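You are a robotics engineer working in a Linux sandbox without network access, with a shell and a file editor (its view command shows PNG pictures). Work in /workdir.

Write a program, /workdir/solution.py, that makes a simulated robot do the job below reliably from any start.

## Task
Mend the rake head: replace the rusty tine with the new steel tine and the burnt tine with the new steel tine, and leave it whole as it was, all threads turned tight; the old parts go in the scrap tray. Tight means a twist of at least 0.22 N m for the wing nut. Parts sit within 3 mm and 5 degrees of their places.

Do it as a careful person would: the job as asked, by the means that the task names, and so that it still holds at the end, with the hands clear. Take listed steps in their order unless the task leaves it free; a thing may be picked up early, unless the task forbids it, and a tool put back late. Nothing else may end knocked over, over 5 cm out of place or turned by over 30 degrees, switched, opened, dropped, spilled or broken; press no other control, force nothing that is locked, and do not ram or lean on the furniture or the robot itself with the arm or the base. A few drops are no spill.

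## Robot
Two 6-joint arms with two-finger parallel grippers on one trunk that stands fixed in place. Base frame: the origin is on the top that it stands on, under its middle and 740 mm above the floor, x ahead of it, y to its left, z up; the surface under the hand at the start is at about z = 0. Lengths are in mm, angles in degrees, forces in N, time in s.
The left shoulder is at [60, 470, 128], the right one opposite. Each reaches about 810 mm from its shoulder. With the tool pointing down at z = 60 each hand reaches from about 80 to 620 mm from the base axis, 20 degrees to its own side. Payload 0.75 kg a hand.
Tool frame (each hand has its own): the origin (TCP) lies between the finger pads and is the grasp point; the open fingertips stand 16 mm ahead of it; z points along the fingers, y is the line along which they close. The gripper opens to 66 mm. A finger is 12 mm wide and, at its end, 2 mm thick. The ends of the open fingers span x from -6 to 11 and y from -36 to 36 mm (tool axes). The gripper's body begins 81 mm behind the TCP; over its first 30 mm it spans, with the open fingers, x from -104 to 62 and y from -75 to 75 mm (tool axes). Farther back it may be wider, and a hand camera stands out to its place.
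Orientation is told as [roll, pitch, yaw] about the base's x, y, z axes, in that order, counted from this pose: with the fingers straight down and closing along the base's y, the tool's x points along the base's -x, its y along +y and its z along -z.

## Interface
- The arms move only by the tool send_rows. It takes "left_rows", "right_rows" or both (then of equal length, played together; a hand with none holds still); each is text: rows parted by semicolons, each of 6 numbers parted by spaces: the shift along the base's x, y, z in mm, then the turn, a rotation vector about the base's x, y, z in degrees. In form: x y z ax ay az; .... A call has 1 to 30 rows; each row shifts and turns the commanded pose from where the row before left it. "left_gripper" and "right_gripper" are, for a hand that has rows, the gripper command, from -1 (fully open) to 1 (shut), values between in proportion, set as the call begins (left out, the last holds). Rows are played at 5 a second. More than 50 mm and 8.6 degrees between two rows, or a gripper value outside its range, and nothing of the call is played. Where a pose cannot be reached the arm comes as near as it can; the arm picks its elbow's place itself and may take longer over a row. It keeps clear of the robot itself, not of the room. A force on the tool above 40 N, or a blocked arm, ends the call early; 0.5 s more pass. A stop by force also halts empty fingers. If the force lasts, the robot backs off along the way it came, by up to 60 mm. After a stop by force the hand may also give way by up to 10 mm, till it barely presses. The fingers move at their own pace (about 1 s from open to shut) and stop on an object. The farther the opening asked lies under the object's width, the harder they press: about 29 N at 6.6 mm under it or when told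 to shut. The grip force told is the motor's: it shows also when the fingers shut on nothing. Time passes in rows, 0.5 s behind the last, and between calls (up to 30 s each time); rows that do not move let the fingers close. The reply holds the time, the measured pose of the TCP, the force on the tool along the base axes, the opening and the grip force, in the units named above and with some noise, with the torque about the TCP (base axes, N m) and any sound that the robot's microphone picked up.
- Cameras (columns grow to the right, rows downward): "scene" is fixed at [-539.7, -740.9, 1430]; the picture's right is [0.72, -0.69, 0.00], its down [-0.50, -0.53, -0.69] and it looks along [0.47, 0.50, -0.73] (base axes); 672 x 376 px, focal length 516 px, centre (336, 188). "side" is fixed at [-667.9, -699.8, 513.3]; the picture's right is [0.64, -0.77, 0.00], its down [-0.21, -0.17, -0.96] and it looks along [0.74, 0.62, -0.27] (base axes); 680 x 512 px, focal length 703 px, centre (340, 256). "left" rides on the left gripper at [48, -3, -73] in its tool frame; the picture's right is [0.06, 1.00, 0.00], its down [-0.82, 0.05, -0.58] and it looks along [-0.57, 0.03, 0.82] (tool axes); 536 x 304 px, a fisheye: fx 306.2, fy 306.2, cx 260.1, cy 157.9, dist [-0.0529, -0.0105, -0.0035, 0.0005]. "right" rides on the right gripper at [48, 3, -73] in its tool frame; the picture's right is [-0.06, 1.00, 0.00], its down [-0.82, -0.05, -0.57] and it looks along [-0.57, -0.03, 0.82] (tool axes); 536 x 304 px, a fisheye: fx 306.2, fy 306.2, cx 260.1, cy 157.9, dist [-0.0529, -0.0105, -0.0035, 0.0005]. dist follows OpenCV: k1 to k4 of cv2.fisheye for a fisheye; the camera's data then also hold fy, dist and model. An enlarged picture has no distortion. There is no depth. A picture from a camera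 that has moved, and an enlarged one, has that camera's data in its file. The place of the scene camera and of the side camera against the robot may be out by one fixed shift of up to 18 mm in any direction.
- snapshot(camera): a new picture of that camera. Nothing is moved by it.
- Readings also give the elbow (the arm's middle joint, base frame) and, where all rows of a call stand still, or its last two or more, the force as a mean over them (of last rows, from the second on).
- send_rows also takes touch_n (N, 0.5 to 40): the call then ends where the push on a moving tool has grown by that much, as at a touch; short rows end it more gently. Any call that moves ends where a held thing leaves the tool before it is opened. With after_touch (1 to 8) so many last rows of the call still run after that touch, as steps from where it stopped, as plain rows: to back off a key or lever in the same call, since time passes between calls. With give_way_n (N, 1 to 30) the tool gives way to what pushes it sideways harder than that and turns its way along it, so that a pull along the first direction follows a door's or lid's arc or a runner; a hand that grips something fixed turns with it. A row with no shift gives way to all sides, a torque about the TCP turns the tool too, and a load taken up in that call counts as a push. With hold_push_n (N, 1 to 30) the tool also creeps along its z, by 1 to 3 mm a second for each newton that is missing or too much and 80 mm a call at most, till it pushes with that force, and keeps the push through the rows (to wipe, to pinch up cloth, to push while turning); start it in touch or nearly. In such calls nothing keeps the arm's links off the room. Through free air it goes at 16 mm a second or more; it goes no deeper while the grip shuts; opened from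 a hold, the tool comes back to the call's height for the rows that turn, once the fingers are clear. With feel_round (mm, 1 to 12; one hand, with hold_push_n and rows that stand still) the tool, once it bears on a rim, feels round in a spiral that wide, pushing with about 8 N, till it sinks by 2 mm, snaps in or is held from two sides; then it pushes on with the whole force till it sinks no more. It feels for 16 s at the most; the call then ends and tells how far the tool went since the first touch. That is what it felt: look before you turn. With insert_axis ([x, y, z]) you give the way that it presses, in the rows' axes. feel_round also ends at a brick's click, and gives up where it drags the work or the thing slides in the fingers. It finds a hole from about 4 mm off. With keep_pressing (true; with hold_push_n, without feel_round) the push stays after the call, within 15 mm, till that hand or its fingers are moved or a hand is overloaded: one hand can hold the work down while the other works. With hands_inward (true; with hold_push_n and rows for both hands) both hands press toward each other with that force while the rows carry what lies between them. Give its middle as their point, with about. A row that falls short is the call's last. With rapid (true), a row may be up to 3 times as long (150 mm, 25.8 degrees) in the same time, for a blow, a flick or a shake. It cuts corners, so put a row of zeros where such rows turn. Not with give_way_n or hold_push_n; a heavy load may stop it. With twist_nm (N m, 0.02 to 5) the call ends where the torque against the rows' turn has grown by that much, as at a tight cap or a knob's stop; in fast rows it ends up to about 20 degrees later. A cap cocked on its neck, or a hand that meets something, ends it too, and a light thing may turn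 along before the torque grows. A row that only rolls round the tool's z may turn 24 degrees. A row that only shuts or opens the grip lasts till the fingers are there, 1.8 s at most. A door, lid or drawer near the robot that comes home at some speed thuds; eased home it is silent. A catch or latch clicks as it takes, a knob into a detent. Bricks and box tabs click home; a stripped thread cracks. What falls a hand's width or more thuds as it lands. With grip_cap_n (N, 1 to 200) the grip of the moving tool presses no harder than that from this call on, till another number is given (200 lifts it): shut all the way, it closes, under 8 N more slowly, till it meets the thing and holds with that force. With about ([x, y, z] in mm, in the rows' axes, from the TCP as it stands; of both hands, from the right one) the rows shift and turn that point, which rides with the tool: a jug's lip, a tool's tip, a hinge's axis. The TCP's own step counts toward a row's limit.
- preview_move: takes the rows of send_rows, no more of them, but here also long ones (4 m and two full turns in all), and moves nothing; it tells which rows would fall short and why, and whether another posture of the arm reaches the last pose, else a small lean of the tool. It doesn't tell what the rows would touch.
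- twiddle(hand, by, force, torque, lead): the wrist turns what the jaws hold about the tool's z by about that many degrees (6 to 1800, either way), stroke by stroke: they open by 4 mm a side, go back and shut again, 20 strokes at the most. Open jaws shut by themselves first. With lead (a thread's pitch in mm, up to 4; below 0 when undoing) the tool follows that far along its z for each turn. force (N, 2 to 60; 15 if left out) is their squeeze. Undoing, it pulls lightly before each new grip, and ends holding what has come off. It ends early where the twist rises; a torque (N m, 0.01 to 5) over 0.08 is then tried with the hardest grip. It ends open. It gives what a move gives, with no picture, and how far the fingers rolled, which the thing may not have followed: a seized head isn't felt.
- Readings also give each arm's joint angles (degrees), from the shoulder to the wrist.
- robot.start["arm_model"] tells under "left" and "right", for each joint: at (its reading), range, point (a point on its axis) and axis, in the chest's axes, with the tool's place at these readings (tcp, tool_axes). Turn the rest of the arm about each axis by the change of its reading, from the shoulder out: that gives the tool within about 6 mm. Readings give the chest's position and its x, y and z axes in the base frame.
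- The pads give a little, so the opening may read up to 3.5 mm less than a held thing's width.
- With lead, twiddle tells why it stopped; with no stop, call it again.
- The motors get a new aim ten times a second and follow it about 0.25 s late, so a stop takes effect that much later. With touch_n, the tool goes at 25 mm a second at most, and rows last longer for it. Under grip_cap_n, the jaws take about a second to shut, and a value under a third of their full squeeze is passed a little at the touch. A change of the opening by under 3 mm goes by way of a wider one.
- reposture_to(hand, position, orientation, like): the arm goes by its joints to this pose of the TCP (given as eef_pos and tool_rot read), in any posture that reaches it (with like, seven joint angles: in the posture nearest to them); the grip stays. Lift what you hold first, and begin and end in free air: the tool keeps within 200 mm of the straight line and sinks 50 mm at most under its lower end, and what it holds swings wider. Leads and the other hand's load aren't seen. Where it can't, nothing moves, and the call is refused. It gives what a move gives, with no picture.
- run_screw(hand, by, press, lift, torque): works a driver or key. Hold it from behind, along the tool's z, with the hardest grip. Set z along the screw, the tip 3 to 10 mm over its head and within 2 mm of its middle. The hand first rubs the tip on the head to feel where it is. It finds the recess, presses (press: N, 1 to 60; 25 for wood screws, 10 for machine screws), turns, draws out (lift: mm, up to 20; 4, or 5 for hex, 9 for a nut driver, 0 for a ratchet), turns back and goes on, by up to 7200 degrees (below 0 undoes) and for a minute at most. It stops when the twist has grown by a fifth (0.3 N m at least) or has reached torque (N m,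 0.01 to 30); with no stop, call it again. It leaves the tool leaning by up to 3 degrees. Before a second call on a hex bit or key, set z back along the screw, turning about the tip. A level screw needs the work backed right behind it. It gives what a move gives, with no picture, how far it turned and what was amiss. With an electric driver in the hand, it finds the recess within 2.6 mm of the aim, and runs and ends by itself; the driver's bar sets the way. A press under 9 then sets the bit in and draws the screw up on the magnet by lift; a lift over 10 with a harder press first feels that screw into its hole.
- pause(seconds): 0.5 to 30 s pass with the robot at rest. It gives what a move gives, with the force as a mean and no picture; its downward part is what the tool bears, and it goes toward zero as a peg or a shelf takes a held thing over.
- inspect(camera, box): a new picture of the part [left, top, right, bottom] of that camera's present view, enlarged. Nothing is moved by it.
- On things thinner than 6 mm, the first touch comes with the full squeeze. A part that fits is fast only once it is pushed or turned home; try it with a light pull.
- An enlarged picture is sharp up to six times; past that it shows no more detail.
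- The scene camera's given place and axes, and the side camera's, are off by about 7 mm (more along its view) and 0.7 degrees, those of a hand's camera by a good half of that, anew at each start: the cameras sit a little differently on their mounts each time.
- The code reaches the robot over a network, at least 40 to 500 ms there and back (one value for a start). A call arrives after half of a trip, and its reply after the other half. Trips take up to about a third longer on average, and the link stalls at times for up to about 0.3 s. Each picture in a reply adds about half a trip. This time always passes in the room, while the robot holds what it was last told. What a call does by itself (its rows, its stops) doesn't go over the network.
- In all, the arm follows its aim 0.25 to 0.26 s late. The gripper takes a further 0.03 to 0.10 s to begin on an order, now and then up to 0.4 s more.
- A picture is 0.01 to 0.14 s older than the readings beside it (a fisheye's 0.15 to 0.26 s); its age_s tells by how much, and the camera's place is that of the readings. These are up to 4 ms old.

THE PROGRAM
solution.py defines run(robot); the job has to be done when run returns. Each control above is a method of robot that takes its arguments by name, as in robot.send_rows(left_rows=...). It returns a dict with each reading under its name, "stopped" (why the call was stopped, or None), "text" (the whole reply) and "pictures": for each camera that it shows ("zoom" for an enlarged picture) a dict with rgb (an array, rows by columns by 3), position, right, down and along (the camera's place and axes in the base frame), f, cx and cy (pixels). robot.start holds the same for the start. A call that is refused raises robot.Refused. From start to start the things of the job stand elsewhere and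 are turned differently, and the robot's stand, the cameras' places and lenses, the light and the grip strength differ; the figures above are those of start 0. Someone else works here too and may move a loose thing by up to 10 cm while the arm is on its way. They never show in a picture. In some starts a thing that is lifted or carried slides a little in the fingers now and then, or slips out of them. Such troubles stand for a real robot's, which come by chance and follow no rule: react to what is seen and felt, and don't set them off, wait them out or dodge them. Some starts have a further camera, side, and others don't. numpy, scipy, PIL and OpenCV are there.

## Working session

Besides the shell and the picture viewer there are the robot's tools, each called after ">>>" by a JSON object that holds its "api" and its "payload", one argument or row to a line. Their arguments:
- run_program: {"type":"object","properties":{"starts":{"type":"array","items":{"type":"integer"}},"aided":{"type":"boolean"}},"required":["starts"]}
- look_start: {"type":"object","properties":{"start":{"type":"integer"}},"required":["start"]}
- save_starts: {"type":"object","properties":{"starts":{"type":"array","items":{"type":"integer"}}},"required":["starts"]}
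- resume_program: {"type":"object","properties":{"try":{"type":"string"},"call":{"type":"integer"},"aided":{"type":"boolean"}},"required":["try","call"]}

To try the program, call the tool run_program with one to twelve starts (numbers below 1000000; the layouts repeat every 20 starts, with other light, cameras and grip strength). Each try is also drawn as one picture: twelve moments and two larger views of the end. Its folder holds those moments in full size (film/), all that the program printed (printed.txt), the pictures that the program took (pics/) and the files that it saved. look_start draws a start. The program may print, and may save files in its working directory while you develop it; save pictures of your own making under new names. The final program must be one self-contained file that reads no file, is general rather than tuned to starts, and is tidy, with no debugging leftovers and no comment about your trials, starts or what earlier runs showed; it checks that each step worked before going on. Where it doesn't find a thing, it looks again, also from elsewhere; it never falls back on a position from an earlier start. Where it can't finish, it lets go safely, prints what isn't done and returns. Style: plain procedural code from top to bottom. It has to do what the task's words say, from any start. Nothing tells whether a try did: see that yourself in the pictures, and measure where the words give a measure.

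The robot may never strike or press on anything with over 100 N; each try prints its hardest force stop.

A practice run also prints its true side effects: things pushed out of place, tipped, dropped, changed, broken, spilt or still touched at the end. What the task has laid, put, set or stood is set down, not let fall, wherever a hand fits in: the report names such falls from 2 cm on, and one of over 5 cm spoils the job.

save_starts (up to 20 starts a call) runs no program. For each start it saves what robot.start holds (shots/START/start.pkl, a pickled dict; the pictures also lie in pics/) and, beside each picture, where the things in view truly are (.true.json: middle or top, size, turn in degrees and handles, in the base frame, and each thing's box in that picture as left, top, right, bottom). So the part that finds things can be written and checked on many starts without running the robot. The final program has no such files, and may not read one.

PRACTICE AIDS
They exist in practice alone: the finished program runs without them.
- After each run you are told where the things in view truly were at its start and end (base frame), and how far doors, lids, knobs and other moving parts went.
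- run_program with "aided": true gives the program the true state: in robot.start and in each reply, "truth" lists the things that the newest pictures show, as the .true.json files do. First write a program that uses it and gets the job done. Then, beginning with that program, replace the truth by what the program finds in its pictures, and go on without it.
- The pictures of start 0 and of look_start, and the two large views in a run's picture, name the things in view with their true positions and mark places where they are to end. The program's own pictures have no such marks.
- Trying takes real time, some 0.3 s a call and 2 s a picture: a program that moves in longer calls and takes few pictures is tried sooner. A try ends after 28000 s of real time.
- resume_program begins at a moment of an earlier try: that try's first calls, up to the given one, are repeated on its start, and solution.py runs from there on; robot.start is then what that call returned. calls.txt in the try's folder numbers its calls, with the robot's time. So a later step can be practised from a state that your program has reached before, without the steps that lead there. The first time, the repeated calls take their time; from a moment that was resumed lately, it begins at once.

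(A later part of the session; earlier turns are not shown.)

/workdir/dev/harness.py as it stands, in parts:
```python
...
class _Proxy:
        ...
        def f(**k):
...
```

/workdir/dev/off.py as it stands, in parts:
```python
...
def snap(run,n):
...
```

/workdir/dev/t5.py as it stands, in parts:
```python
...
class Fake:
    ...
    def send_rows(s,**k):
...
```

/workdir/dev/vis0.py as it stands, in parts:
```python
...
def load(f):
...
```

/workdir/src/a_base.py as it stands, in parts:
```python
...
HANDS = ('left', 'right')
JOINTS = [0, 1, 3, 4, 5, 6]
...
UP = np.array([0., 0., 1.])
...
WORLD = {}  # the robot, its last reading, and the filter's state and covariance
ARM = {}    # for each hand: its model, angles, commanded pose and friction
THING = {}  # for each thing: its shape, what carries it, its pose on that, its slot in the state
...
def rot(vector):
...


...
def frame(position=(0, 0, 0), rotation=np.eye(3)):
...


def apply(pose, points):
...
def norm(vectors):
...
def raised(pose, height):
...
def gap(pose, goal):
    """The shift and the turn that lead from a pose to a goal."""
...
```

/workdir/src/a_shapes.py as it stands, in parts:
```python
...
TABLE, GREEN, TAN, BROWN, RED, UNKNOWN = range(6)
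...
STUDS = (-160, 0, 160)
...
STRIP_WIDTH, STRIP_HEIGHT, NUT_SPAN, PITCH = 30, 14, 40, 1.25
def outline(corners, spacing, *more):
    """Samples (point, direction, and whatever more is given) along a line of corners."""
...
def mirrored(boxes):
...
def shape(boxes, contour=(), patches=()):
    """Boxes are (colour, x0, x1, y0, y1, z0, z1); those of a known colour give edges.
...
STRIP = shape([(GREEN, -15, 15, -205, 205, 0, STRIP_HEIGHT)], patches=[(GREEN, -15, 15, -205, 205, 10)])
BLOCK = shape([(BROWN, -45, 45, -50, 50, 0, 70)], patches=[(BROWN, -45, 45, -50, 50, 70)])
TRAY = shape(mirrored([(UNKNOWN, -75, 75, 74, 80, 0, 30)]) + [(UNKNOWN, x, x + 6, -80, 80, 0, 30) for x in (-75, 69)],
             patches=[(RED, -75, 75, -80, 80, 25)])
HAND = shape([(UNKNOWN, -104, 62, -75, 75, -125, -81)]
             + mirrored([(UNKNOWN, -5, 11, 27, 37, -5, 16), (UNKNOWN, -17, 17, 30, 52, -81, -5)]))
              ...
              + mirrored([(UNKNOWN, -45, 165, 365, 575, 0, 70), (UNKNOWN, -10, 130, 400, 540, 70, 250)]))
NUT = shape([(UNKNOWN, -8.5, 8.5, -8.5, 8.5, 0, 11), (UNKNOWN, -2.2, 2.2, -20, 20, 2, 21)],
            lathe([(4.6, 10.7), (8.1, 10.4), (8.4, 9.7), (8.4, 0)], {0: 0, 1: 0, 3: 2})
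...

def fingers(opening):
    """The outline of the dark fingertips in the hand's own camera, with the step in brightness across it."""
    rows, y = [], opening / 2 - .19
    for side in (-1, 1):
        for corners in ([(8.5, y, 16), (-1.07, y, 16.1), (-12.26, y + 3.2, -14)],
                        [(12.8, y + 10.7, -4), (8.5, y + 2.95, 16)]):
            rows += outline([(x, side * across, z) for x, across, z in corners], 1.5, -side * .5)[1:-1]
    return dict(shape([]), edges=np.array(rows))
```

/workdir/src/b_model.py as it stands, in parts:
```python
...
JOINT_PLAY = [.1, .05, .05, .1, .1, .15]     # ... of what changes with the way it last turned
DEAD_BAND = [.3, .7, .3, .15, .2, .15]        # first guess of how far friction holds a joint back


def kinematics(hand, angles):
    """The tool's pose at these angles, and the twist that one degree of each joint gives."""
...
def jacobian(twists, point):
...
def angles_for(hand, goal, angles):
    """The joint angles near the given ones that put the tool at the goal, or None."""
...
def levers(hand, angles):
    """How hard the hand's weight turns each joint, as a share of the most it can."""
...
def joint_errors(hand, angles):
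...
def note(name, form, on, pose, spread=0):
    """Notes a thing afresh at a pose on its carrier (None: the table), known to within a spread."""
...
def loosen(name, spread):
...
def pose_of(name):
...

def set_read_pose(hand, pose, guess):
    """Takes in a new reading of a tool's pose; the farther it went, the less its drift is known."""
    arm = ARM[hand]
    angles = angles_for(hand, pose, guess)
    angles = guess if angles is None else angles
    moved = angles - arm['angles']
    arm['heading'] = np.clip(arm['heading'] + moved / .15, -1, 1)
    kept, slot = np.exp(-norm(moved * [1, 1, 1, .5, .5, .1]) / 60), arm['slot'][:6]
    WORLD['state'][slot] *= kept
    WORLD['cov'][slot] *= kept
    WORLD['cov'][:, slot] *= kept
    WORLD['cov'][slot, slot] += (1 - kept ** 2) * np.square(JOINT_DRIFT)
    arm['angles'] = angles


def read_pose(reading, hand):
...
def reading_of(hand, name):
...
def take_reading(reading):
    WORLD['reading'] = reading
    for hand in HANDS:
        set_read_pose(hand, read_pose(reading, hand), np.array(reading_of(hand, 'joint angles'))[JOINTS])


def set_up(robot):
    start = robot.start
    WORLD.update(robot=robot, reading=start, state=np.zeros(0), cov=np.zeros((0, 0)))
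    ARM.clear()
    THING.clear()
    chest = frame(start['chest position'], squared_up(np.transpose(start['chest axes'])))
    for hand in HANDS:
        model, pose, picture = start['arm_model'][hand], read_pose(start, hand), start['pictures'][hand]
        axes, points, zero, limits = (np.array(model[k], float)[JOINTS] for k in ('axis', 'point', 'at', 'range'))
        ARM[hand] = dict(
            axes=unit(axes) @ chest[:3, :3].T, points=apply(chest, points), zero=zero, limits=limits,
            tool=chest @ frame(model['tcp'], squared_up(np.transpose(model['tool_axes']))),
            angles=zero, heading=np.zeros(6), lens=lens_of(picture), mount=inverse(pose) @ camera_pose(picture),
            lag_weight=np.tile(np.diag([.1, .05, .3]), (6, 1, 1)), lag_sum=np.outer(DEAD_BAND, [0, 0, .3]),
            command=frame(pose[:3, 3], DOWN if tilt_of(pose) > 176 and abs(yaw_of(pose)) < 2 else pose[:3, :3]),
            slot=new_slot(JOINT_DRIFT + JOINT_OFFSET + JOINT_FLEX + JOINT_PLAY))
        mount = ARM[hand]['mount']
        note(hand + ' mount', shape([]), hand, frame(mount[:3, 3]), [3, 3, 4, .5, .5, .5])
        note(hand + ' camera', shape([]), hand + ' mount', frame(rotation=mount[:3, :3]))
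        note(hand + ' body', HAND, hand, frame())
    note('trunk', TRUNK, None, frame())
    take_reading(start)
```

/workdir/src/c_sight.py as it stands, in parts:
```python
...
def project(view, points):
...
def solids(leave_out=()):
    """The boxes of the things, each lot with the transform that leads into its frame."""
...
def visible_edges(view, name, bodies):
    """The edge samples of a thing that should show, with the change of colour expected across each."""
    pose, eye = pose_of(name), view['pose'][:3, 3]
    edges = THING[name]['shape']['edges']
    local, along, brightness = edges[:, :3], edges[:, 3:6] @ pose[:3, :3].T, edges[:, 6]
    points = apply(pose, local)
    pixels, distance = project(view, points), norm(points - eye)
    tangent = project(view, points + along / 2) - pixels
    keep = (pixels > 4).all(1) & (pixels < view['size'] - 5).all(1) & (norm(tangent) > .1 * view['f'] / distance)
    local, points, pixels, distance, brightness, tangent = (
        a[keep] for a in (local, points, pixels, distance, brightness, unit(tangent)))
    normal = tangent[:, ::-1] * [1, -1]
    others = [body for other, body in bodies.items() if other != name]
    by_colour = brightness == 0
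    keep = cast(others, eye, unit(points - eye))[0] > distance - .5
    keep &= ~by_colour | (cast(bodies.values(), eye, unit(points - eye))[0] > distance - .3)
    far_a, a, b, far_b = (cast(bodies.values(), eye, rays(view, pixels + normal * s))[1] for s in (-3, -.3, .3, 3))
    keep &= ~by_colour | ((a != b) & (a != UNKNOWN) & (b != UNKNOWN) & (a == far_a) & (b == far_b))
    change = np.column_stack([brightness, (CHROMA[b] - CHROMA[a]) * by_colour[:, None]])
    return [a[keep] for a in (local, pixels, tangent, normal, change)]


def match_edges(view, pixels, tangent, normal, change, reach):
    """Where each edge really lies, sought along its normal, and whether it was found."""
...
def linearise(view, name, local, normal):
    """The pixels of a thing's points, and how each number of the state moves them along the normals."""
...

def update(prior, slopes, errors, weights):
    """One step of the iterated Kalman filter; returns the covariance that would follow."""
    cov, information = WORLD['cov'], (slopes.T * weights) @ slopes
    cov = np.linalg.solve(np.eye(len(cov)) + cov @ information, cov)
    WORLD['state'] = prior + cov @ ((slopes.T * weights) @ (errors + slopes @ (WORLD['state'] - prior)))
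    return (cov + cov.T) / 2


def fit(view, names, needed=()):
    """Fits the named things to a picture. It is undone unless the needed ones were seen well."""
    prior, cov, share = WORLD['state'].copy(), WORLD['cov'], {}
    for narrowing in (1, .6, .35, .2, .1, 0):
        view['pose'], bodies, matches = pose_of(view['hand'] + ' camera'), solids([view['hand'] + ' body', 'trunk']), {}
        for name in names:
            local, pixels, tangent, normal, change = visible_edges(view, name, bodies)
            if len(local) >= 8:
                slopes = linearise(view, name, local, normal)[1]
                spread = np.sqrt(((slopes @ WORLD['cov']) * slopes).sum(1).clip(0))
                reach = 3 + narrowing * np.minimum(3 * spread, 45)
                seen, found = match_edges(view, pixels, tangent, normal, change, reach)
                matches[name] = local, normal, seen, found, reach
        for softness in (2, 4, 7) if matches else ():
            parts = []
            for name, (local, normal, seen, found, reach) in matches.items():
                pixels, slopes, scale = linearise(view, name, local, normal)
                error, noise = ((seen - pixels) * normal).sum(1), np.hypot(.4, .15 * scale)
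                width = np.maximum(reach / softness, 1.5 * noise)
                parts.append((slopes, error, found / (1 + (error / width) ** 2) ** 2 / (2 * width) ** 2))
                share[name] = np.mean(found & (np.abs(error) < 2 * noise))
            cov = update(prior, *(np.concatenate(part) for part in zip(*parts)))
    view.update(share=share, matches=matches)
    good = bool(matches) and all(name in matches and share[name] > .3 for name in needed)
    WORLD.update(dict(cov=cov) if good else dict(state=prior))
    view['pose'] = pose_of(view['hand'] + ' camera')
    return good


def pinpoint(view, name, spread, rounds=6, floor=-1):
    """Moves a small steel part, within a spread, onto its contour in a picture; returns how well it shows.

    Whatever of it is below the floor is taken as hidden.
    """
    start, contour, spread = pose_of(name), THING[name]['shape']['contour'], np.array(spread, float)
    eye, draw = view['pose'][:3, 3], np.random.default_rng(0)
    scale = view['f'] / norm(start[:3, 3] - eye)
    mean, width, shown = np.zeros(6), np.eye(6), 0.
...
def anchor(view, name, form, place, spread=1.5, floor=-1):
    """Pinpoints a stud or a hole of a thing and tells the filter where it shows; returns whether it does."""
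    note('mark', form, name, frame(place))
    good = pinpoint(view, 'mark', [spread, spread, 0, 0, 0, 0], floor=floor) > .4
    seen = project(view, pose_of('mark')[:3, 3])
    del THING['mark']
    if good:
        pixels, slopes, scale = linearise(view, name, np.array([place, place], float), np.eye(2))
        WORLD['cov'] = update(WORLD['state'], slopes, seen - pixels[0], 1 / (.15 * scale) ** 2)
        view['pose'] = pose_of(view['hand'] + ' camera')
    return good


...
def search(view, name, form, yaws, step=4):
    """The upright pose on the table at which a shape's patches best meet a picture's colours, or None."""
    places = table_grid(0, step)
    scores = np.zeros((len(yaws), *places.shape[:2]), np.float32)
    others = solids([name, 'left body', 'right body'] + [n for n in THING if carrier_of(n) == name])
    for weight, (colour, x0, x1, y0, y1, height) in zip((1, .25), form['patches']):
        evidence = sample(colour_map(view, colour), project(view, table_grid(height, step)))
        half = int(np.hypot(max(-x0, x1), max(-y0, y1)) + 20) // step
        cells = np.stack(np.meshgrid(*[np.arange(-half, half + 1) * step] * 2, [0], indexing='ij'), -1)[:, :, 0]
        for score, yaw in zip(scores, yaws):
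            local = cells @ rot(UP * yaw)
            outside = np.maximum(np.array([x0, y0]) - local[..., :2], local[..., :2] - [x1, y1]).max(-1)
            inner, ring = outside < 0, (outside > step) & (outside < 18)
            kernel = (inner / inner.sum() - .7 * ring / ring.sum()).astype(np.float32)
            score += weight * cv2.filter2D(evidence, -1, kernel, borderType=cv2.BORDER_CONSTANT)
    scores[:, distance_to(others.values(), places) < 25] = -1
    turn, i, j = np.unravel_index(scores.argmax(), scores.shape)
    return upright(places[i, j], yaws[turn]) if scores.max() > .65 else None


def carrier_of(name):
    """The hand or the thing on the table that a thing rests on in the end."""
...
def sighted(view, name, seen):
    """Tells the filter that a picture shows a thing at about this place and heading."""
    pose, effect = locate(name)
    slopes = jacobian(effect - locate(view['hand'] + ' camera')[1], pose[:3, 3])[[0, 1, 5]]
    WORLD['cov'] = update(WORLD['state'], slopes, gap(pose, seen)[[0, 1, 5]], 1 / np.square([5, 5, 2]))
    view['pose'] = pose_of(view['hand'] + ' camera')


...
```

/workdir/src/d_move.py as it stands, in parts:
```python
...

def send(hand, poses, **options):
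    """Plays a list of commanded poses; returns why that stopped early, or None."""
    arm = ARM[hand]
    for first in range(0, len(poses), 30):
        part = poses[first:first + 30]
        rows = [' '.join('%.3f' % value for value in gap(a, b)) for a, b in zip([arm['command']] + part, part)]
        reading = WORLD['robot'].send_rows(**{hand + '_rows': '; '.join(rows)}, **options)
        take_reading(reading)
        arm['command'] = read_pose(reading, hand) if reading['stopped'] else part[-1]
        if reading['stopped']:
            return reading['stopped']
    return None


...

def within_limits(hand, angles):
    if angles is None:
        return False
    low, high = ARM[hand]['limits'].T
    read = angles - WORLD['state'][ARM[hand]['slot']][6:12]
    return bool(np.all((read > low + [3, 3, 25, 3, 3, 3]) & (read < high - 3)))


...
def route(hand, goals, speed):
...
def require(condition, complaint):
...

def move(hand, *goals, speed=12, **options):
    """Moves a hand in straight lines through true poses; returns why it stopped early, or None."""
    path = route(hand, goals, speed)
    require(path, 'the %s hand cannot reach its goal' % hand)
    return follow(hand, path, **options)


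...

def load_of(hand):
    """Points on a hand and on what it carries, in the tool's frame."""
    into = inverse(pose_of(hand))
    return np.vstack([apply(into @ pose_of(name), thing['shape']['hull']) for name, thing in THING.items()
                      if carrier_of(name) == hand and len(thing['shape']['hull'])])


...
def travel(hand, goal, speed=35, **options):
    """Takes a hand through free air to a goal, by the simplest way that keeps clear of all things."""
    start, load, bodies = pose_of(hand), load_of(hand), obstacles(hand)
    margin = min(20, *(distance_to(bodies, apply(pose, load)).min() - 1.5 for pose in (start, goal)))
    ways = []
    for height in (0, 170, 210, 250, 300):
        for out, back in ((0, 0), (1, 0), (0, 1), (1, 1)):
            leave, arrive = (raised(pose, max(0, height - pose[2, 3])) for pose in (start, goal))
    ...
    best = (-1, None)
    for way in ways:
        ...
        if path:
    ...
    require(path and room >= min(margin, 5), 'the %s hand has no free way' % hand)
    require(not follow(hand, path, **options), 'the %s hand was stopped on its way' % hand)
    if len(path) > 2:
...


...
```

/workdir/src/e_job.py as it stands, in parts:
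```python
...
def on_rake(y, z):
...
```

View /workdir/pics/a.png

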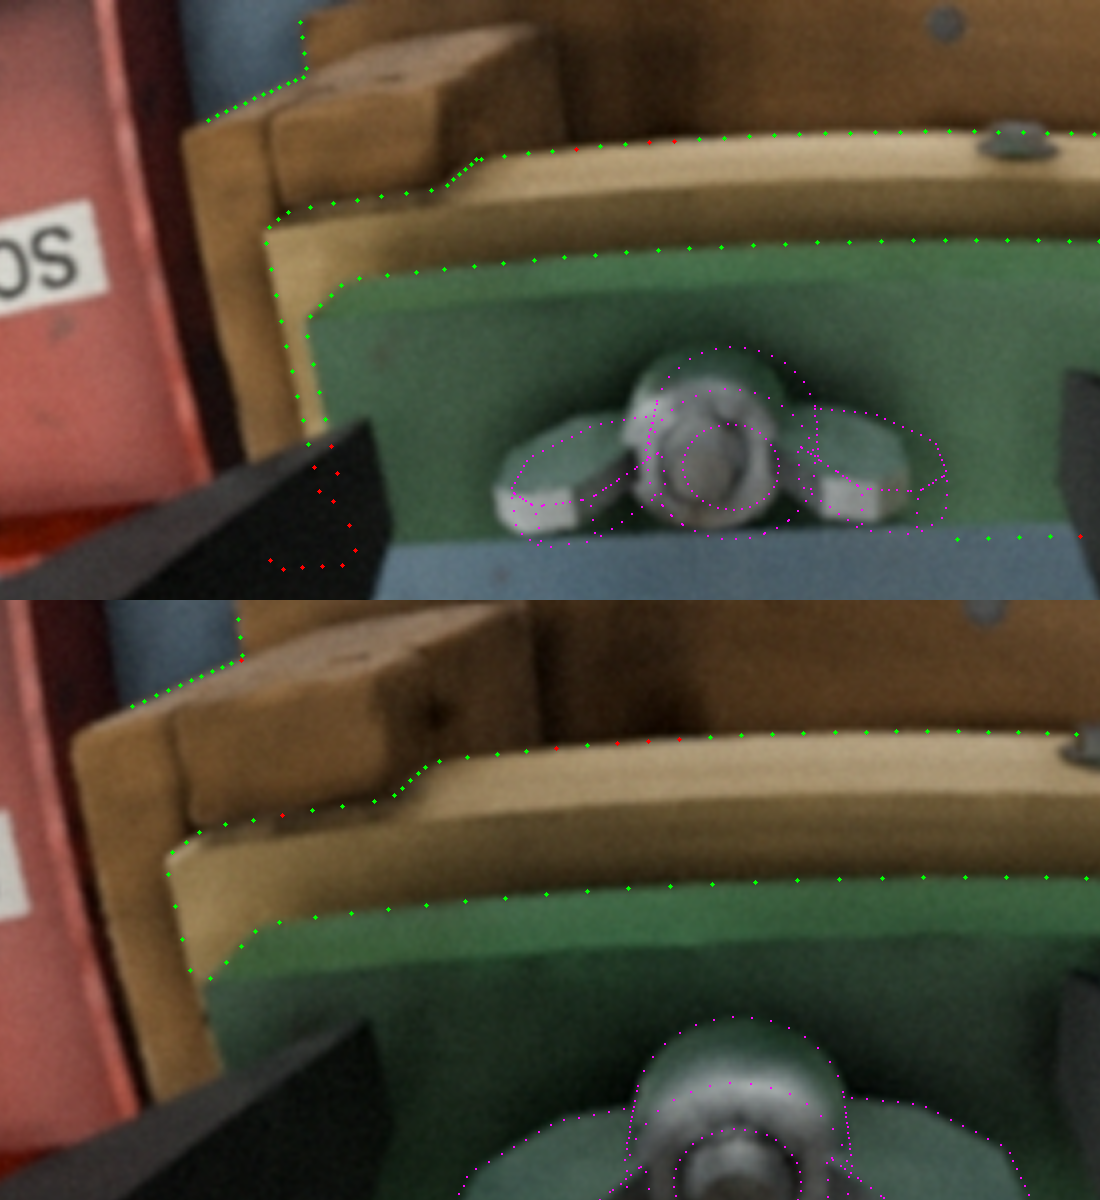

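```bash
cd /workdir && cp -r src /tmp/src_011 && python3 - <<'E'
def sub(p,old,new):
    s=open(p).read();assert s.count(old)==1,(p,old,s.count(old));open(p,'w').write(s.replace(old,new))
def between(p,a,b,new):
    s=open(p).read();i=s.index(a);j=s.index(b,i) if b else len(s);open(p,'w').write(s[:i]+new+s[j:])
S,M,C,D='src/a_shapes.py','src/b_model.py','src/c_sight.py','src/d_move.py'
between(S,"HAND = shape","NUT = shape",'''HAND = shape([(UNKNOWN, -104, 62, -75, 75, -125, -81)])
TRUNK = shape([(UNKNOWN, -46, 46, -46, 46, 0, 75), (UNKNOWN, -25, 25, -25, 25, 75, 700)]
              + mirrored([(UNKNOWN, -45, 165, 365, 575, 0, 70), (UNKNOWN, -10, 130, 400, 540, 70, 250)]))
''')
sub(S,"BLOCK = shape","STRIP_END = shape([(GREEN, -15, 15, -45, 160, 0, STRIP_HEIGHT)])\nBLOCK = shape")
between(S,"def fingers",None,'''def fingers(opening):
    """The fingers as stepped boxes, and the outline of their dark tips with the step in brightness across it."""
    rows, y = [], opening / 2 - .19
    for side in (-1, 1):
        for corners in ([(8.5, y, 16), (-1.07, y, 16.1), (-12.26, y + 3.2, -14)],
                        [(12.8, y + 10.7, -4), (8.5, y + 2.95, 16)]):
            rows += outline([(x, side * across, z) for x, across, z in corners], 1.5, -side * .5)[1:-1]
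    steps = [(UNKNOWN, -1.5 - .37 * b, 9 + .215 * b, y - .5 + .1 * a, y + 3.5 + .39 * b, 16.5 - b, 16.5 - a)
             for a, b in ((0, 4), (4, 10), (10, 18), (18, 28), (28, 40), (40, 54))]
    return dict(shape(mirrored(steps + [(UNKNOWN, -30, 22, y + 5, y + 40, -81, -37)])), tips=np.array(rows))


''')
sub(M,"DEAD_BAND = [.3, .7, .3, .15, .2, .15]        # first guess of how far friction holds a joint back\n",
'''
# The friction model of an arm: each joint's dead band, its fixed sag, its sag under weight, and a drift in height.
FRICTION_GUESS = [.27, .7, .45, .12, .25, .25] + [0, -.1, .3, 0, -1.3, .3] + [0] * 6 + [0]
FRICTION_SPREAD = [.08, .2, .2, .06, .1, .1] + [.1, .3, .3, .1, .6, .3] + [0, .5, .5, .3, 1, 0] + [3]
FRICTION_DRIFT = [.005] * 6 + [.02, .03, .03, .02, .04, .04] + [0] * 6 + [.35]
''')
sub(M,"            lag_weight=np.tile(np.diag([.1, .05, .3]), (6, 1, 1)), lag_sum=np.outer(DEAD_BAND, [0, 0, .3]),\n",
"            friction=np.array(FRICTION_GUESS, float), friction_cov=np.diag(np.square(FRICTION_SPREAD)),\n")
sub(M,"        note(hand + ' body', HAND, hand, frame())\n","        note(hand + ' body', HAND, hand, frame())\n        note(hand + ' fingers', fingers(66), hand, frame())\n")
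sub(M,"np.array(reading_of(hand, 'joint angles'))[JOINTS])\n","np.array(reading_of(hand, 'joint angles'))[JOINTS])\n        THING[hand + ' fingers']['shape'] = fingers(reading_of(hand, 'gripper_width'))\n")
sub(M,"def set_read_pose",'''def memory():
    """All that the filter believes now, for recall."""
    return WORLD['state'].copy(), WORLD['cov'].copy(), {name: dict(thing) for name, thing in THING.items()}


def recall(belief):
    WORLD['state'], WORLD['cov'] = belief[0].copy(), belief[1].copy()
    THING.clear()
    THING.update({name: dict(thing) for name, thing in belief[2].items()})


def set_read_pose''')
between(D,"def send","def within_limits",'''def send(plans, **options):
    """Plays a list of commanded poses for each hand in the plans; returns why that stopped early, or None."""
    for first in range(0, max(map(len, plans.values())), 30):
        parts = {hand: poses[first:first + 30] for hand, poses in plans.items()}
        rows = {hand + '_rows': '; '.join(' '.join('%.3f' % value for value in gap(a, b))
                                          for a, b in zip([ARM[hand]['command']] + part, part))
                for hand, part in parts.items()}
        reading = WORLD['robot'].send_rows(**rows, **options)
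        take_reading(reading)
        for hand, part in parts.items():
            ARM[hand]['command'] = read_pose(reading, hand) if reading['stopped'] else part[-1]
            ARM[hand]['friction_cov'] += np.diag(np.square(FRICTION_DRIFT)) * (20 if reading['stopped'] else 1)
        if reading['stopped']:
            return reading['stopped']
    return None


def true_angles(hand):
    return ARM[hand]['angles'] + joint_errors(hand, ARM[hand]['angles'])


def lag_of(hand):
    """How far each joint stands behind its command."""
    arm = ARM[hand]
    aim = angles_for(hand, arm['command'], arm['angles'])
    return np.zeros(6) if aim is None else aim - arm['angles']


def sag_terms(hand, angles):
    pose, twists = kinematics(hand, angles)
    rise = np.linalg.solve(jacobian(twists, pose[:3, 3]), np.eye(6)[2])
    return np.column_stack([np.eye(6), np.diag(levers(hand, angles)), rise.clip(-.6, .6)])


def friction(hand, angles):
    """Each joint's sag at these angles and its dead band, as learnt from the moves so far."""
    return sag_terms(hand, angles) @ ARM[hand]['friction'][6:], ARM[hand]['friction'][:6].clip(.05)


def learn_friction(hand, way):
    """Learns from the lag of the joints that last turned a known way, or that lag more than was thought possible."""
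    arm, lag = ARM[hand], lag_of(hand)
    sag, band = friction(hand, arm['angles'])
    way = np.where(way == 0, np.sign(lag - sag) * (np.abs(lag - sag) > band), way)
    terms, cov = np.hstack([np.diag(way), sag_terms(hand, arm['angles'])])[way != 0], arm['friction_cov']
    noise = np.diag(np.square([.08, .12, .15, .12, .15, .15])[way != 0])
    gain = cov @ terms.T @ np.linalg.inv(terms @ cov @ terms.T + noise)
    arm['friction'] = arm['friction'] + gain @ (lag[way != 0] - terms @ arm['friction']).clip(-1, 1)
    arm['friction_cov'] = cov - gain @ terms @ cov


def commands(hand, path):
    """The poses to command for a path of true angles, each joint led by its friction; and how each ends up turning."""
    angles, true = ARM[hand]['angles'], true_angles(hand)
    sag, band = friction(hand, angles)
    ahead, error = ((lag_of(hand) - sag) / band).clip(-2, 2), joint_errors(hand, true)
    poses, last, run = [], angles, np.zeros(6)
    for target in path:
        target = angles + target - true - joint_errors(hand, target) + error
        way = np.sign(target - last) * (np.abs(target - last) > .015)
        ahead = np.where((way != 0) & (ahead * way < .7), way * .95, ahead)
        run = np.where(run * way < 0, 0, run) + target - last
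        poses.append(kinematics(hand, target + friction(hand, target)[0] + band * ahead)[0])
        last = target
    return poses + poses[-1:], np.sign(run) * (np.abs(run) > 1)


def follow(paths, free=False, **options):
    """Takes each hand's joints along its path of true angles; in free air that teaches their friction."""
    count, plans, ways = max(3, *map(len, paths.values())), {}, {}
    before = {hand: ARM[hand]['angles'] for hand in paths}
    for hand, path in paths.items():
        knots = np.linspace(0, len(path), count + 1)[1:]
        even = [np.interp(knots, range(len(path) + 1), joint) for joint in np.transpose([true_angles(hand), *path])]
        plans[hand], ways[hand] = commands(hand, np.transpose(even))
    stopped = send(plans, **options)
    for hand in paths if free and not stopped else ():
        moved = ARM[hand]['angles'] - before[hand]
        learn_friction(hand, np.sign(moved) * (np.abs(moved) > .08) if count == 3 else ways[hand])
    return stopped


def relaxed(hand):
    """The command under which the large joints neither push nor pull."""
    angles = ARM[hand]['angles']
    return kinematics(hand, angles + np.r_[friction(hand, angles)[0][:3], lag_of(hand)[3:]])[0]


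def jaws(opening, *hands):
    return {hand + '_gripper': 1 - opening / 33 for hand in hands}


def grip(opening, *hands):
    """Eases the arms, then opens or shuts their hands."""
    send({hand: [relaxed(hand)] for hand in hands})
    send({hand: [ARM[hand]['command']] for hand in hands}, **jaws(opening, *hands))


''')
between(D,"def move","def load_of",'''def move(*goals, speed=12, **options):
    """Moves hands in straight lines; each goal holds a true pose for each of them. Returns why it stopped, or None."""
    paths = {hand: route(hand, [goal[hand] for goal in goals], speed) for hand in goals[0]}
    require(all(paths.values()), 'a hand cannot reach its goal')
    return follow(paths, **options)


def lift(height, *hands, speed=12):
    return move({hand: raised(pose_of(hand), height) for hand in hands}, speed=speed)


def correction(hand, goal, point, tolerance):
    """The angles that bring a point of the tool to where it is in the goal, by the wrist if that will do; or None."""
    angles = true_angles(hand)
    pose, twists = kinematics(hand, angles)
    error = np.r_[apply(goal, point) - apply(pose, point), gap(pose, goal)[3:]]
    if norm(error[:2]) < tolerance and abs(error[2]) < 1 + tolerance and norm(error[3:5]) < 1.5 and abs(error[5]) < 1.2:
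        return None
    step = np.zeros(6)
    joints, rows = ([3, 4, 5], [0, 1, 5]) if abs(error[2]) < .8 + tolerance else ([1, 3, 4, 5], [0, 1, 2, 5])
    effect = jacobian(twists, apply(pose, point))
    step[joints] = np.linalg.solve(effect[np.ix_(rows, joints)], error[rows])
    if norm((error - effect @ step)[3:5]) < 1.2 and norm(error[:3]) < 8:
        return [angles + step]
    path = route(hand, [goal], 12)
    require(path, 'a hand cannot reach its goal')
    return path


def settle(goals, point=(0, 0, 0), tolerance=.6):
    """Brings each hand exactly to its goal, as judged at a point of the tool."""
    for _ in range(6):
        paths = {hand: path for hand, goal in goals.items() if (path := correction(hand, goal, point, tolerance))}
        if not paths:
            break
        follow(paths, free=True)


''')
between(D,"    require(not follow(hand, path, **options)",None,'''    require(not follow({hand: path}, free=True, **options), 'the %s hand was stopped on its way' % hand)


def roll(hand, degrees, opening, wait, start, **options):
    """Turns the last joint alone from a commanded start, anticlockwise from above, after so many rows for the jaws."""
    count = int(abs(degrees) / 23) + 1
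    poses = [start @ frame(rotation=rot(-UP * degrees * f)) for f in np.arange(1, count + 1) / count]
    return send({hand: [start] * wait + poses}, **jaws(opening, hand), **options)


''')
sub(C,'''    edges = THING[name]['shape']['edges']
''','''    edges = THING[name]['shape']['tips' if name.endswith('fingers') else 'edges']
''') if False else None
sub(C,"    edges = THING[name]['shape']['edges']\n","    edges = THING[name]['shape'].get('tips', THING[name]['shape']['edges'])\n")
sub(C,"found / (1 + (error / width) ** 2) ** 2 / (2 * width) ** 2))","found / (1 + (error / width) ** 2) ** 2 / (6 * noise * width)))")
sub(C,"[name, 'left body', 'right body'] + [n for n in THING if carrier_of(n) == name])","[n for n in THING if carrier_of(n) in (name, *HANDS)])")
E
cd dev && cat > t8.py <<'E'
from off import *
import off
def upgrade(v):
    for h in HANDS: note(h+' fingers',fingers(reading_of(h,'gripper_width')),h,frame())
for run,ns in (('011_start7',(15,25)),('011_start5',(7,)),('011_start0',(12,20,167,526)),('011_start4',(12,188))):
  for n in ns:
    fs=sorted(glob.glob(f'/workdir/runs/{run}/s0*.pkl'));n=min((int(f[-8:-4]) for f in fs),key=lambda k:abs(k-n))
    v=snap(run,n);upgrade(v);t=time.time();p=pose_of(v['hand']);fit(v,['stand','rake','strip']);t=time.time()-t
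    y=min(STUDS,key=lambda y:norm(on_rake(y,150)-p[:3,3]));nut=('nut',y);s=pinpoint(v,nut,[2,2,2,0,0,8])
    print(run,n,gap(p,pose_of(v['hand'])),{k:round(float(x),2) for k,x in v['share'].items()},'%.2f'%s,THING[nut]['pose'][:3,3],'%.1fs'%t)
E
python3 t8.py
```

```text
011_start7 15 [-5.64  1.98 -1.89 -0.59 -0.07 -0.67] {'stand': 0.94, 'rake': 0.87, 'strip': 0.88} 0.53 [   1.02 -163.18  129.76] 1.1s
011_start7 25 [-1.3   1.06  0.62  0.04 -0.06  0.05] {'stand': 0.98, 'rake': 0.91, 'strip': 0.95} 0.52 [   1.35 -162.97  129.43] 0.9s
011_start5 7 [-2.24 -1.95  4.87 -0.17 -0.43 -0.07] {'stand': 0.61, 'rake': 0.76, 'strip': 0.84} 0.54 [   1.04 -151.09  131.57] 1.0s
011_start0 12 [ 3.48  1.15 -3.78 -0.38 -0.29  0.3 ] {'stand': 0.94, 'rake': 0.98, 'strip': 1.0} 0.55 [  -0.11 -159.46  134.94] 0.9s
011_start0 22 [ 0.26  0.09 -0.39  0.05  0.01  0.04] {'stand': 0.94, 'rake': 0.93, 'strip': 0.9} 0.58 [   0.15 -159.22  134.47] 0.9s
011_start0 167 [-0.88  0.13  0.73 -0.14  0.24  0.13] {'stand': 0.74, 'rake': 0.16, 'strip': 0.88} 0.61 [  0.62  -0.37 135.19] 1.2s
011_start0 526 [ 0.22 -0.04 -1.15  0.05  0.07  0.05] {'stand': 0.96, 'rake': 0.0, 'strip': 1.0} 0.52 [100.62 128.6   -0.08] 0.9s
011_start4 12 [ 2.28  4.21 -3.5  -0.28 -0.25  0.2 ] {'stand': 0.97, 'rake': 0.96, 'strip': 0.95} 0.55 [  -0.17 -159.42  134.73] 1.0s
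011_start4 187 [ 0.03  0.53  1.45  0.23 -0.19 -0.73] {'stand': 0.93, 'rake': 0.88, 'strip': 0.99} 0.53 [  0.04  -0.19 134.03] 1.2s
```

```bash
cd /workdir && python3 - <<'E'
import json,pickle
for s in (0,4,5,7,8,12):
    for h in ('right',):
        c=json.load(open(f'shots/{s}/pics/000_{h}.json'));print(s,{k:v for k,v in c.items() if k not in('position','right','down','along')})
for s in range(20):
    t=json.load(open(f'shots/{s}/pics/000_scene.true.json'))
    t=t if isinstance(t,list) else t.get('things',t)
    d={}
    for x in t: d.setdefault(x['name'],x.get('size'))
    print(s,d if s in(0,4,7) else hash(str(d.get('keeper strip'))+str(d.get('wing nut')))%1000,end=' | ')
E
```

```text
0 {'f': 306.2, 'cx': 260.1, 'cy': 157.9, 'fy': 306.2, 'dist': [-0.0529, -0.0105, -0.0035, 0.0005], 'model': 'fisheye', 'age_s': 0.215}
4 {'f': 306.2, 'cx': 260.1, 'cy': 157.9, 'fy': 306.2, 'dist': [-0.0529, -0.0105, -0.0035, 0.0005], 'model': 'fisheye', 'age_s': 0.195}
5 {'f': 306.2, 'cx': 260.1, 'cy': 157.9, 'fy': 306.2, 'dist': [-0.0529, -0.0105, -0.0035, 0.0005], 'model': 'fisheye', 'age_s': 0.178}
7 {'f': 306.2, 'cx': 260.1, 'cy': 157.9, 'fy': 306.2, 'dist': [-0.0529, -0.0105, -0.0035, 0.0005], 'model': 'fisheye', 'age_s': 0.227}
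8 {'f': 306.2, 'cx': 260.1, 'cy': 157.9, 'fy': 306.2, 'dist': [-0.0529, -0.0105, -0.0035, 0.0005], 'model': 'fisheye', 'age_s': 0.203}
12 {'f': 306.2, 'cx': 260.1, 'cy': 157.9, 'fy': 306.2, 'dist': [-0.0529, -0.0105, -0.0035, 0.0005], 'model': 'fisheye', 'age_s': 0.19}
0 {'steel tine': [13.0, 13.0, 97.0], 'keeper strip': [410.0, 30.0, 14.0], 'wing nut': [40.0, 17.0, 21.0], 'rusty tine': [13.0, 13.0, 97.0], 'burnt tine': [13.0, 13.0, 97.0]} | 1 158 | 2 158 | 3 158 | 4 {'steel tine': [13.0, 13.0, 97.0], 'keeper strip': [410.0, 30.0, 14.0], 'wing nut': [40.0, 17.0, 21.0], 'rusty tine': [13.0, 13.0, 97.0], 'burnt tine': [13.0, 13.0, 97.0], 'scrap tray': [148.0, 138.0], 'rake beam': [440.0, 170.0, 68.0]} | 5 158 | 6 158 | 7 {'steel tine': [13.0, 13.0, 97.0], 'keeper strip': [410.0, 30.0, 14.0], 'wing nut': [40.0, 17.0, 21.0], 'rusty tine': [13.0, 13.0, 97.0], 'burnt tine': [13.0, 13.0, 97.0], 'scrap tray': [148.0, 138.0]} | 8 158 | 9 158 | 10 158 | 11 158 | 12 158 | 13 158 | 14 158 | 15 158 | 16 158 | 17 158 | 18 158 | 19 158 | 
```

```bash
cd /workdir/dev && cat > t8.py <<'E'
from off import *
import off
def upgrade(v):
    for h in HANDS: note(h+' fingers',fingers(reading_of(h,'gripper_width')),h,frame())
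def rms(v):
    E=[]
    for nm,(local,normal,seen,found,reach) in v['matches'].items():
        e=((seen-project(v,apply(pose_of(nm),local)))*normal).sum(1);E+=list(np.where(found,np.abs(e).clip(0,1.5),1.5))
    return np.mean(E)
for run,n in (('011_start7',15),('011_start7',7),('011_start0',12)):
  for k in (.96,.98,1,1.02):
    v=snap(run,n);upgrade(v);p=pose_of(v['hand']);v['f']*=k
    loosen(v['hand']+' mount',[5,5,5,1,1,1]);fit(v,['stand','rake','strip']);loosen(v['hand']+' mount',[5,5,5,1,1,1]);fit(v,['stand','rake','strip'])
    y=min(STUDS,key=lambda y:norm(on_rake(y,150)-p[:3,3]));nut=('nut',y);s=pinpoint(v,nut,[2,2,2,0,0,8])
    print(run,n,k,WORLD['state'][THING[v['hand']+' mount']['slot']],{k:round(float(x),2) for k,x in v['share'].items()},'%.3f %.2f'%(rms(v),s),THING[nut]['pose'][:3,3])
E
python3 t8.py
```

```text
011_start7 15 0.96 [ 1.36  4.43 11.9   0.21 -2.1   1.22] {'stand': 0.49, 'rake': 0.51, 'strip': 0.77} 0.748 0.52 [   0.44 -162.09  130.04]
011_start7 15 0.98 [ 1.72  4.63  7.89  0.32 -1.52  0.89] {'stand': 0.75, 'rake': 0.87, 'strip': 0.91} 0.458 0.52 [  -0.16 -161.13  132.64]
011_start7 15 1 [ 1.34  4.93  4.23  0.5  -0.8   0.62] {'stand': 0.97, 'rake': 0.86, 'strip': 0.99} 0.249 0.53 [  -0.43 -160.15  135.05]
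011_start7 15 1.02 [0.64 2.7  1.74 0.19 0.04 0.28] {'stand': 0.97, 'rake': 0.81, 'strip': 0.94} 0.377 0.54 [   0.17 -161.79  134.69]
011_start7 7 0.96 [-3.2   1.3   8.02 -0.13 -0.34  0.53] {'stand': 0.84, 'rake': 0.95, 'strip': 0.91} 0.359 0.32 [  -3.72 -159.45  132.28]
011_start7 7 0.98 [-3.18  1.72  6.65 -0.01 -0.24  0.53] {'stand': 0.95, 'rake': 0.95, 'strip': 0.93} 0.271 0.32 [  -3.34 -159.22  132.2 ]
011_start7 7 1 [-2.98  1.95  5.09  0.09 -0.16  0.54] {'stand': 0.96, 'rake': 0.94, 'strip': 0.94} 0.222 0.33 [  -4.57 -159.53  131.66]
011_start7 7 1.02 [-3.07  2.07  3.72  0.18 -0.04  0.55] {'stand': 0.96, 'rake': 0.92, 'strip': 0.97} 0.234 0.33 [  -4.29 -159.53  131.92]
011_start0 12 0.96 [ 3.46  3.01  5.65  1.49 -1.73  1.17] {'stand': 0.46, 'rake': 0.75, 'strip': 0.83} 0.657 0.54 [  -0.58 -157.27  134.42]
011_start0 12 0.98 [ 4.31 -0.28  4.85  0.51 -1.18  0.44] {'stand': 0.73, 'rake': 0.9, 'strip': 0.95} 0.436 0.55 [  -0.36 -159.    134.48]
011_start0 12 1 [ 4.59 -2.52  3.21 -0.26 -0.45 -0.07] {'stand': 0.98, 'rake': 0.98, 'strip': 1.0} 0.190 0.55 [  -0.27 -160.12  134.67]
011_start0 12 1.02 [ 4.26 -3.13 -0.09 -0.42  0.34 -0.38] {'stand': 0.76, 'rake': 0.97, 'strip': 0.97} 0.379 0.55 [  -0.04 -160.07  135.32]
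```

```bash
cd /workdir && python3 - <<'E'
s=open('src/c_sight.py').read()
i=s.index("def fit(");j=s.index("def pinpoint")
s=s[:i]+'''def fit(view, names, needed=()):
    """Fits the named things to a picture. It is undone unless the needed ones were seen well.

    The errors along one edge go together, so the filter is told to grow less sure than their number suggests.
    """
    prior, share = WORLD['state'].copy(), {}
    for narrowing in (1, .6, .35, .2, .1, 0):
        view['pose'], bodies, matches = pose_of(view['hand'] + ' camera'), solids([view['hand'] + ' body', 'trunk']), {}
        for name in names:
            local, pixels, tangent, normal, change = visible_edges(view, name, bodies)
            if len(local) >= 8:
                slopes = linearise(view, name, local, normal)[1]
                spread = np.sqrt(((slopes @ WORLD['cov']) * slopes).sum(1).clip(0))
                reach = 3 + narrowing * np.minimum(3 * spread, 45)
                seen, found = match_edges(view, pixels, tangent, normal, change, reach)
                matches[name] = local, normal, seen, found, reach
        for softness in (2, 3, 4, 6) if matches else ():
            parts = []
            for name, (local, normal, seen, found, reach) in matches.items():
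                pixels, slopes, scale = linearise(view, name, local, normal)
                error, noise = ((seen - pixels) * normal).sum(1), np.hypot(.4, .15 * scale)
                width = np.maximum(reach / softness, 2 * noise)
                parts.append((slopes, error, found / (1 + (error / width) ** 2) ** 2 / (KK * noise * width)))
                share[name] = np.mean(found & (np.abs(error) < 2 * noise))
            slopes, errors, weights = (np.concatenate(part) for part in zip(*parts))
            WORLD['state'] = prior + gain(slopes, weights) @ (errors + slopes @ (WORLD['state'] - prior))
    view.update(share=share, matches=matches)
    good = bool(matches) and all(name in matches and share[name] > .45 for name in needed)
    if good:
        learn(slopes, 0 * errors, weights / 8)
    else:
        WORLD['state'] = prior
    view['pose'] = pose_of(view['hand'] + ' camera')
    return good


'''+s[j:]
i=s.index("def update(");j=s.index("def fit(")
s=s[:i]+'''def gain(slopes, weights):
    """The Kalman gain for measurements with these slopes and weights."""
    cov = WORLD['cov']
    return np.linalg.solve(np.eye(len(cov)) + cov @ ((slopes.T * weights) @ slopes), cov) @ (slopes.T * weights)


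def learn(slopes, errors, weights):
    factor = gain(slopes, weights)
    cov = WORLD['cov'] - factor @ slopes @ WORLD['cov']
    WORLD.update(state=WORLD['state'] + factor @ errors, cov=(cov + cov.T) / 2)


'''+s[j:]
s=s.replace("WORLD['cov'] = update(WORLD['state'], slopes, seen - pixels[0], 1 / (.15 * scale) ** 2)","learn(slopes, seen - pixels[0], 1 / (.15 * scale) ** 2)")
s=s.replace("WORLD['cov'] = update(WORLD['state'], slopes, gap(pose, seen)[[0, 1, 5]], 1 / np.square([5, 5, 2]))","learn(slopes, gap(pose, seen)[[0, 1, 5]], 1 / np.square([6, 6, 2]))")
open('src/c_sight.py','w').write(s)
E
cd dev && cat > t8.py <<'E'
from off import *
import off
def upgrade(v):
    for h in HANDS: note(h+' fingers',fingers(reading_of(h,'gripper_width')),h,frame())
def rms(v):
    E=[]
    for nm,(local,normal,seen,found,reach) in v['matches'].items():
        e=((seen-project(v,apply(pose_of(nm),local)))*normal).sum(1);E+=list(np.where(found,np.abs(e).clip(0,1.5),1.5))
    return np.mean(E)
for run,n in (('011_start7',15),('011_start7',25),('011_start5',7),('011_start0',12),('011_start0',167),('011_start4',12)):
  for off.KK in (2,.5,.2):
    v=snap(run,n);upgrade(v);p=pose_of(v['hand'])
    fit(v,['stand','rake','strip'])
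    y=min(STUDS,key=lambda y:norm(on_rake(y,150)-p[:3,3]));nut=('nut',y);s=pinpoint(v,nut,[2,2,2,0,0,8])
    print(run,n,off.KK,gap(p,pose_of(v['hand'])),[round(float(x),2) for k,x in v['share'].items()],'%.3f %.2f'%(rms(v),s),THING[nut]['pose'][:3,3])
E
python3 t8.py
```

```text
011_start7 15 2 [-10.04   2.22   2.07  -0.55  -0.55  -0.99] [0.98, 0.89, 0.96] 0.255 0.53 [   0.25 -161.46  132.79]
011_start7 15 0.5 [-12.89   2.04   3.95  -0.66  -0.79  -1.22] [0.98, 0.87, 1.0] 0.223 0.53 [  -0.29 -160.35  134.45]
011_start7 15 0.2 [-13.47   2.08   4.35  -0.69  -0.87  -1.24] [0.99, 0.89, 1.0] 0.212 0.53 [  -0.42 -160.15  134.75]
011_start7 25 2 [-1.49  1.18  0.86  0.03 -0.11  0.04] [0.98, 0.91, 0.95] 0.245 0.52 [   1.22 -162.77  129.66]
011_start7 25 0.5 [-1.51  1.39  1.07  0.06 -0.18  0.05] [0.98, 0.91, 0.95] 0.210 0.52 [   1.08 -162.66  129.86]
011_start7 25 0.2 [-4.28  2.45  4.67  0.32 -0.88 -0.06] [0.98, 0.88, 0.98] 0.220 0.52 [  -0.27 -160.99  133.34]
011_start5 7 2 [-1.28 -5.14  6.68 -0.69 -0.45 -0.01] [0.93, 0.91, 0.98] 0.217 0.55 [   1.16 -160.5   132.21]
011_start5 7 0.5 [-1.4  -4.92  6.88 -0.74 -0.48  0.  ] [0.95, 0.91, 0.97] 0.203 0.55 [   1.1  -160.33  132.33]
011_start5 7 0.2 [-1.38 -4.84  6.88 -0.74 -0.49  0.01] [0.95, 0.91, 0.97] 0.203 0.55 [   1.09 -160.3   132.34]
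011_start0 12 2 [ 4.1   1.9  -3.87 -0.19 -0.37  0.42] [0.95, 0.98, 1.0] 0.194 0.55 [  -0.23 -159.73  134.92]
011_start0 12 0.5 [ 4.72  2.55 -4.22  0.   -0.38  0.45] [0.99, 0.98, 1.0] 0.173 0.55 [  -0.28 -160.05  134.71]
011_start0 12 0.2 [ 5.06  2.87 -4.67  0.14 -0.3   0.38] [0.99, 0.98, 1.0] 0.166 0.55 [  -0.16 -160.38  134.27]
011_start0 167 2 [-0.68  0.19  0.77 -0.16  0.26  0.11] [0.74, 0.17, 0.88] 0.669 0.61 [  0.68  -0.25 135.28]
011_start0 167 0.5 [-0.12  0.42  0.73 -0.18  0.31  0.03] [0.75, 0.17, 0.88] 0.671 0.61 [  0.75   0.25 135.28]
011_start0 167 0.2 [-0.15  0.08  0.31 -0.19  0.35 -0.  ] [0.76, 0.19, 0.88] 0.648 0.60 [  0.81  -0.17 135.09]
011_start4 12 2 [ 3.13  4.96 -3.52 -0.14 -0.35  0.37] [0.99, 0.97, 1.0] 0.187 0.55 [  -0.32 -159.56  134.72]
011_start4 12 0.5 [ 3.67  5.55 -3.93  0.03 -0.36  0.44] [0.99, 0.95, 1.0] 0.168 0.55 [  -0.43 -159.86  134.56]
011_start4 12 0.2 [ 3.74  5.7  -4.07  0.08 -0.37  0.45] [0.99, 0.94, 1.0] 0.165 0.55 [  -0.42 -159.96  134.43]
```

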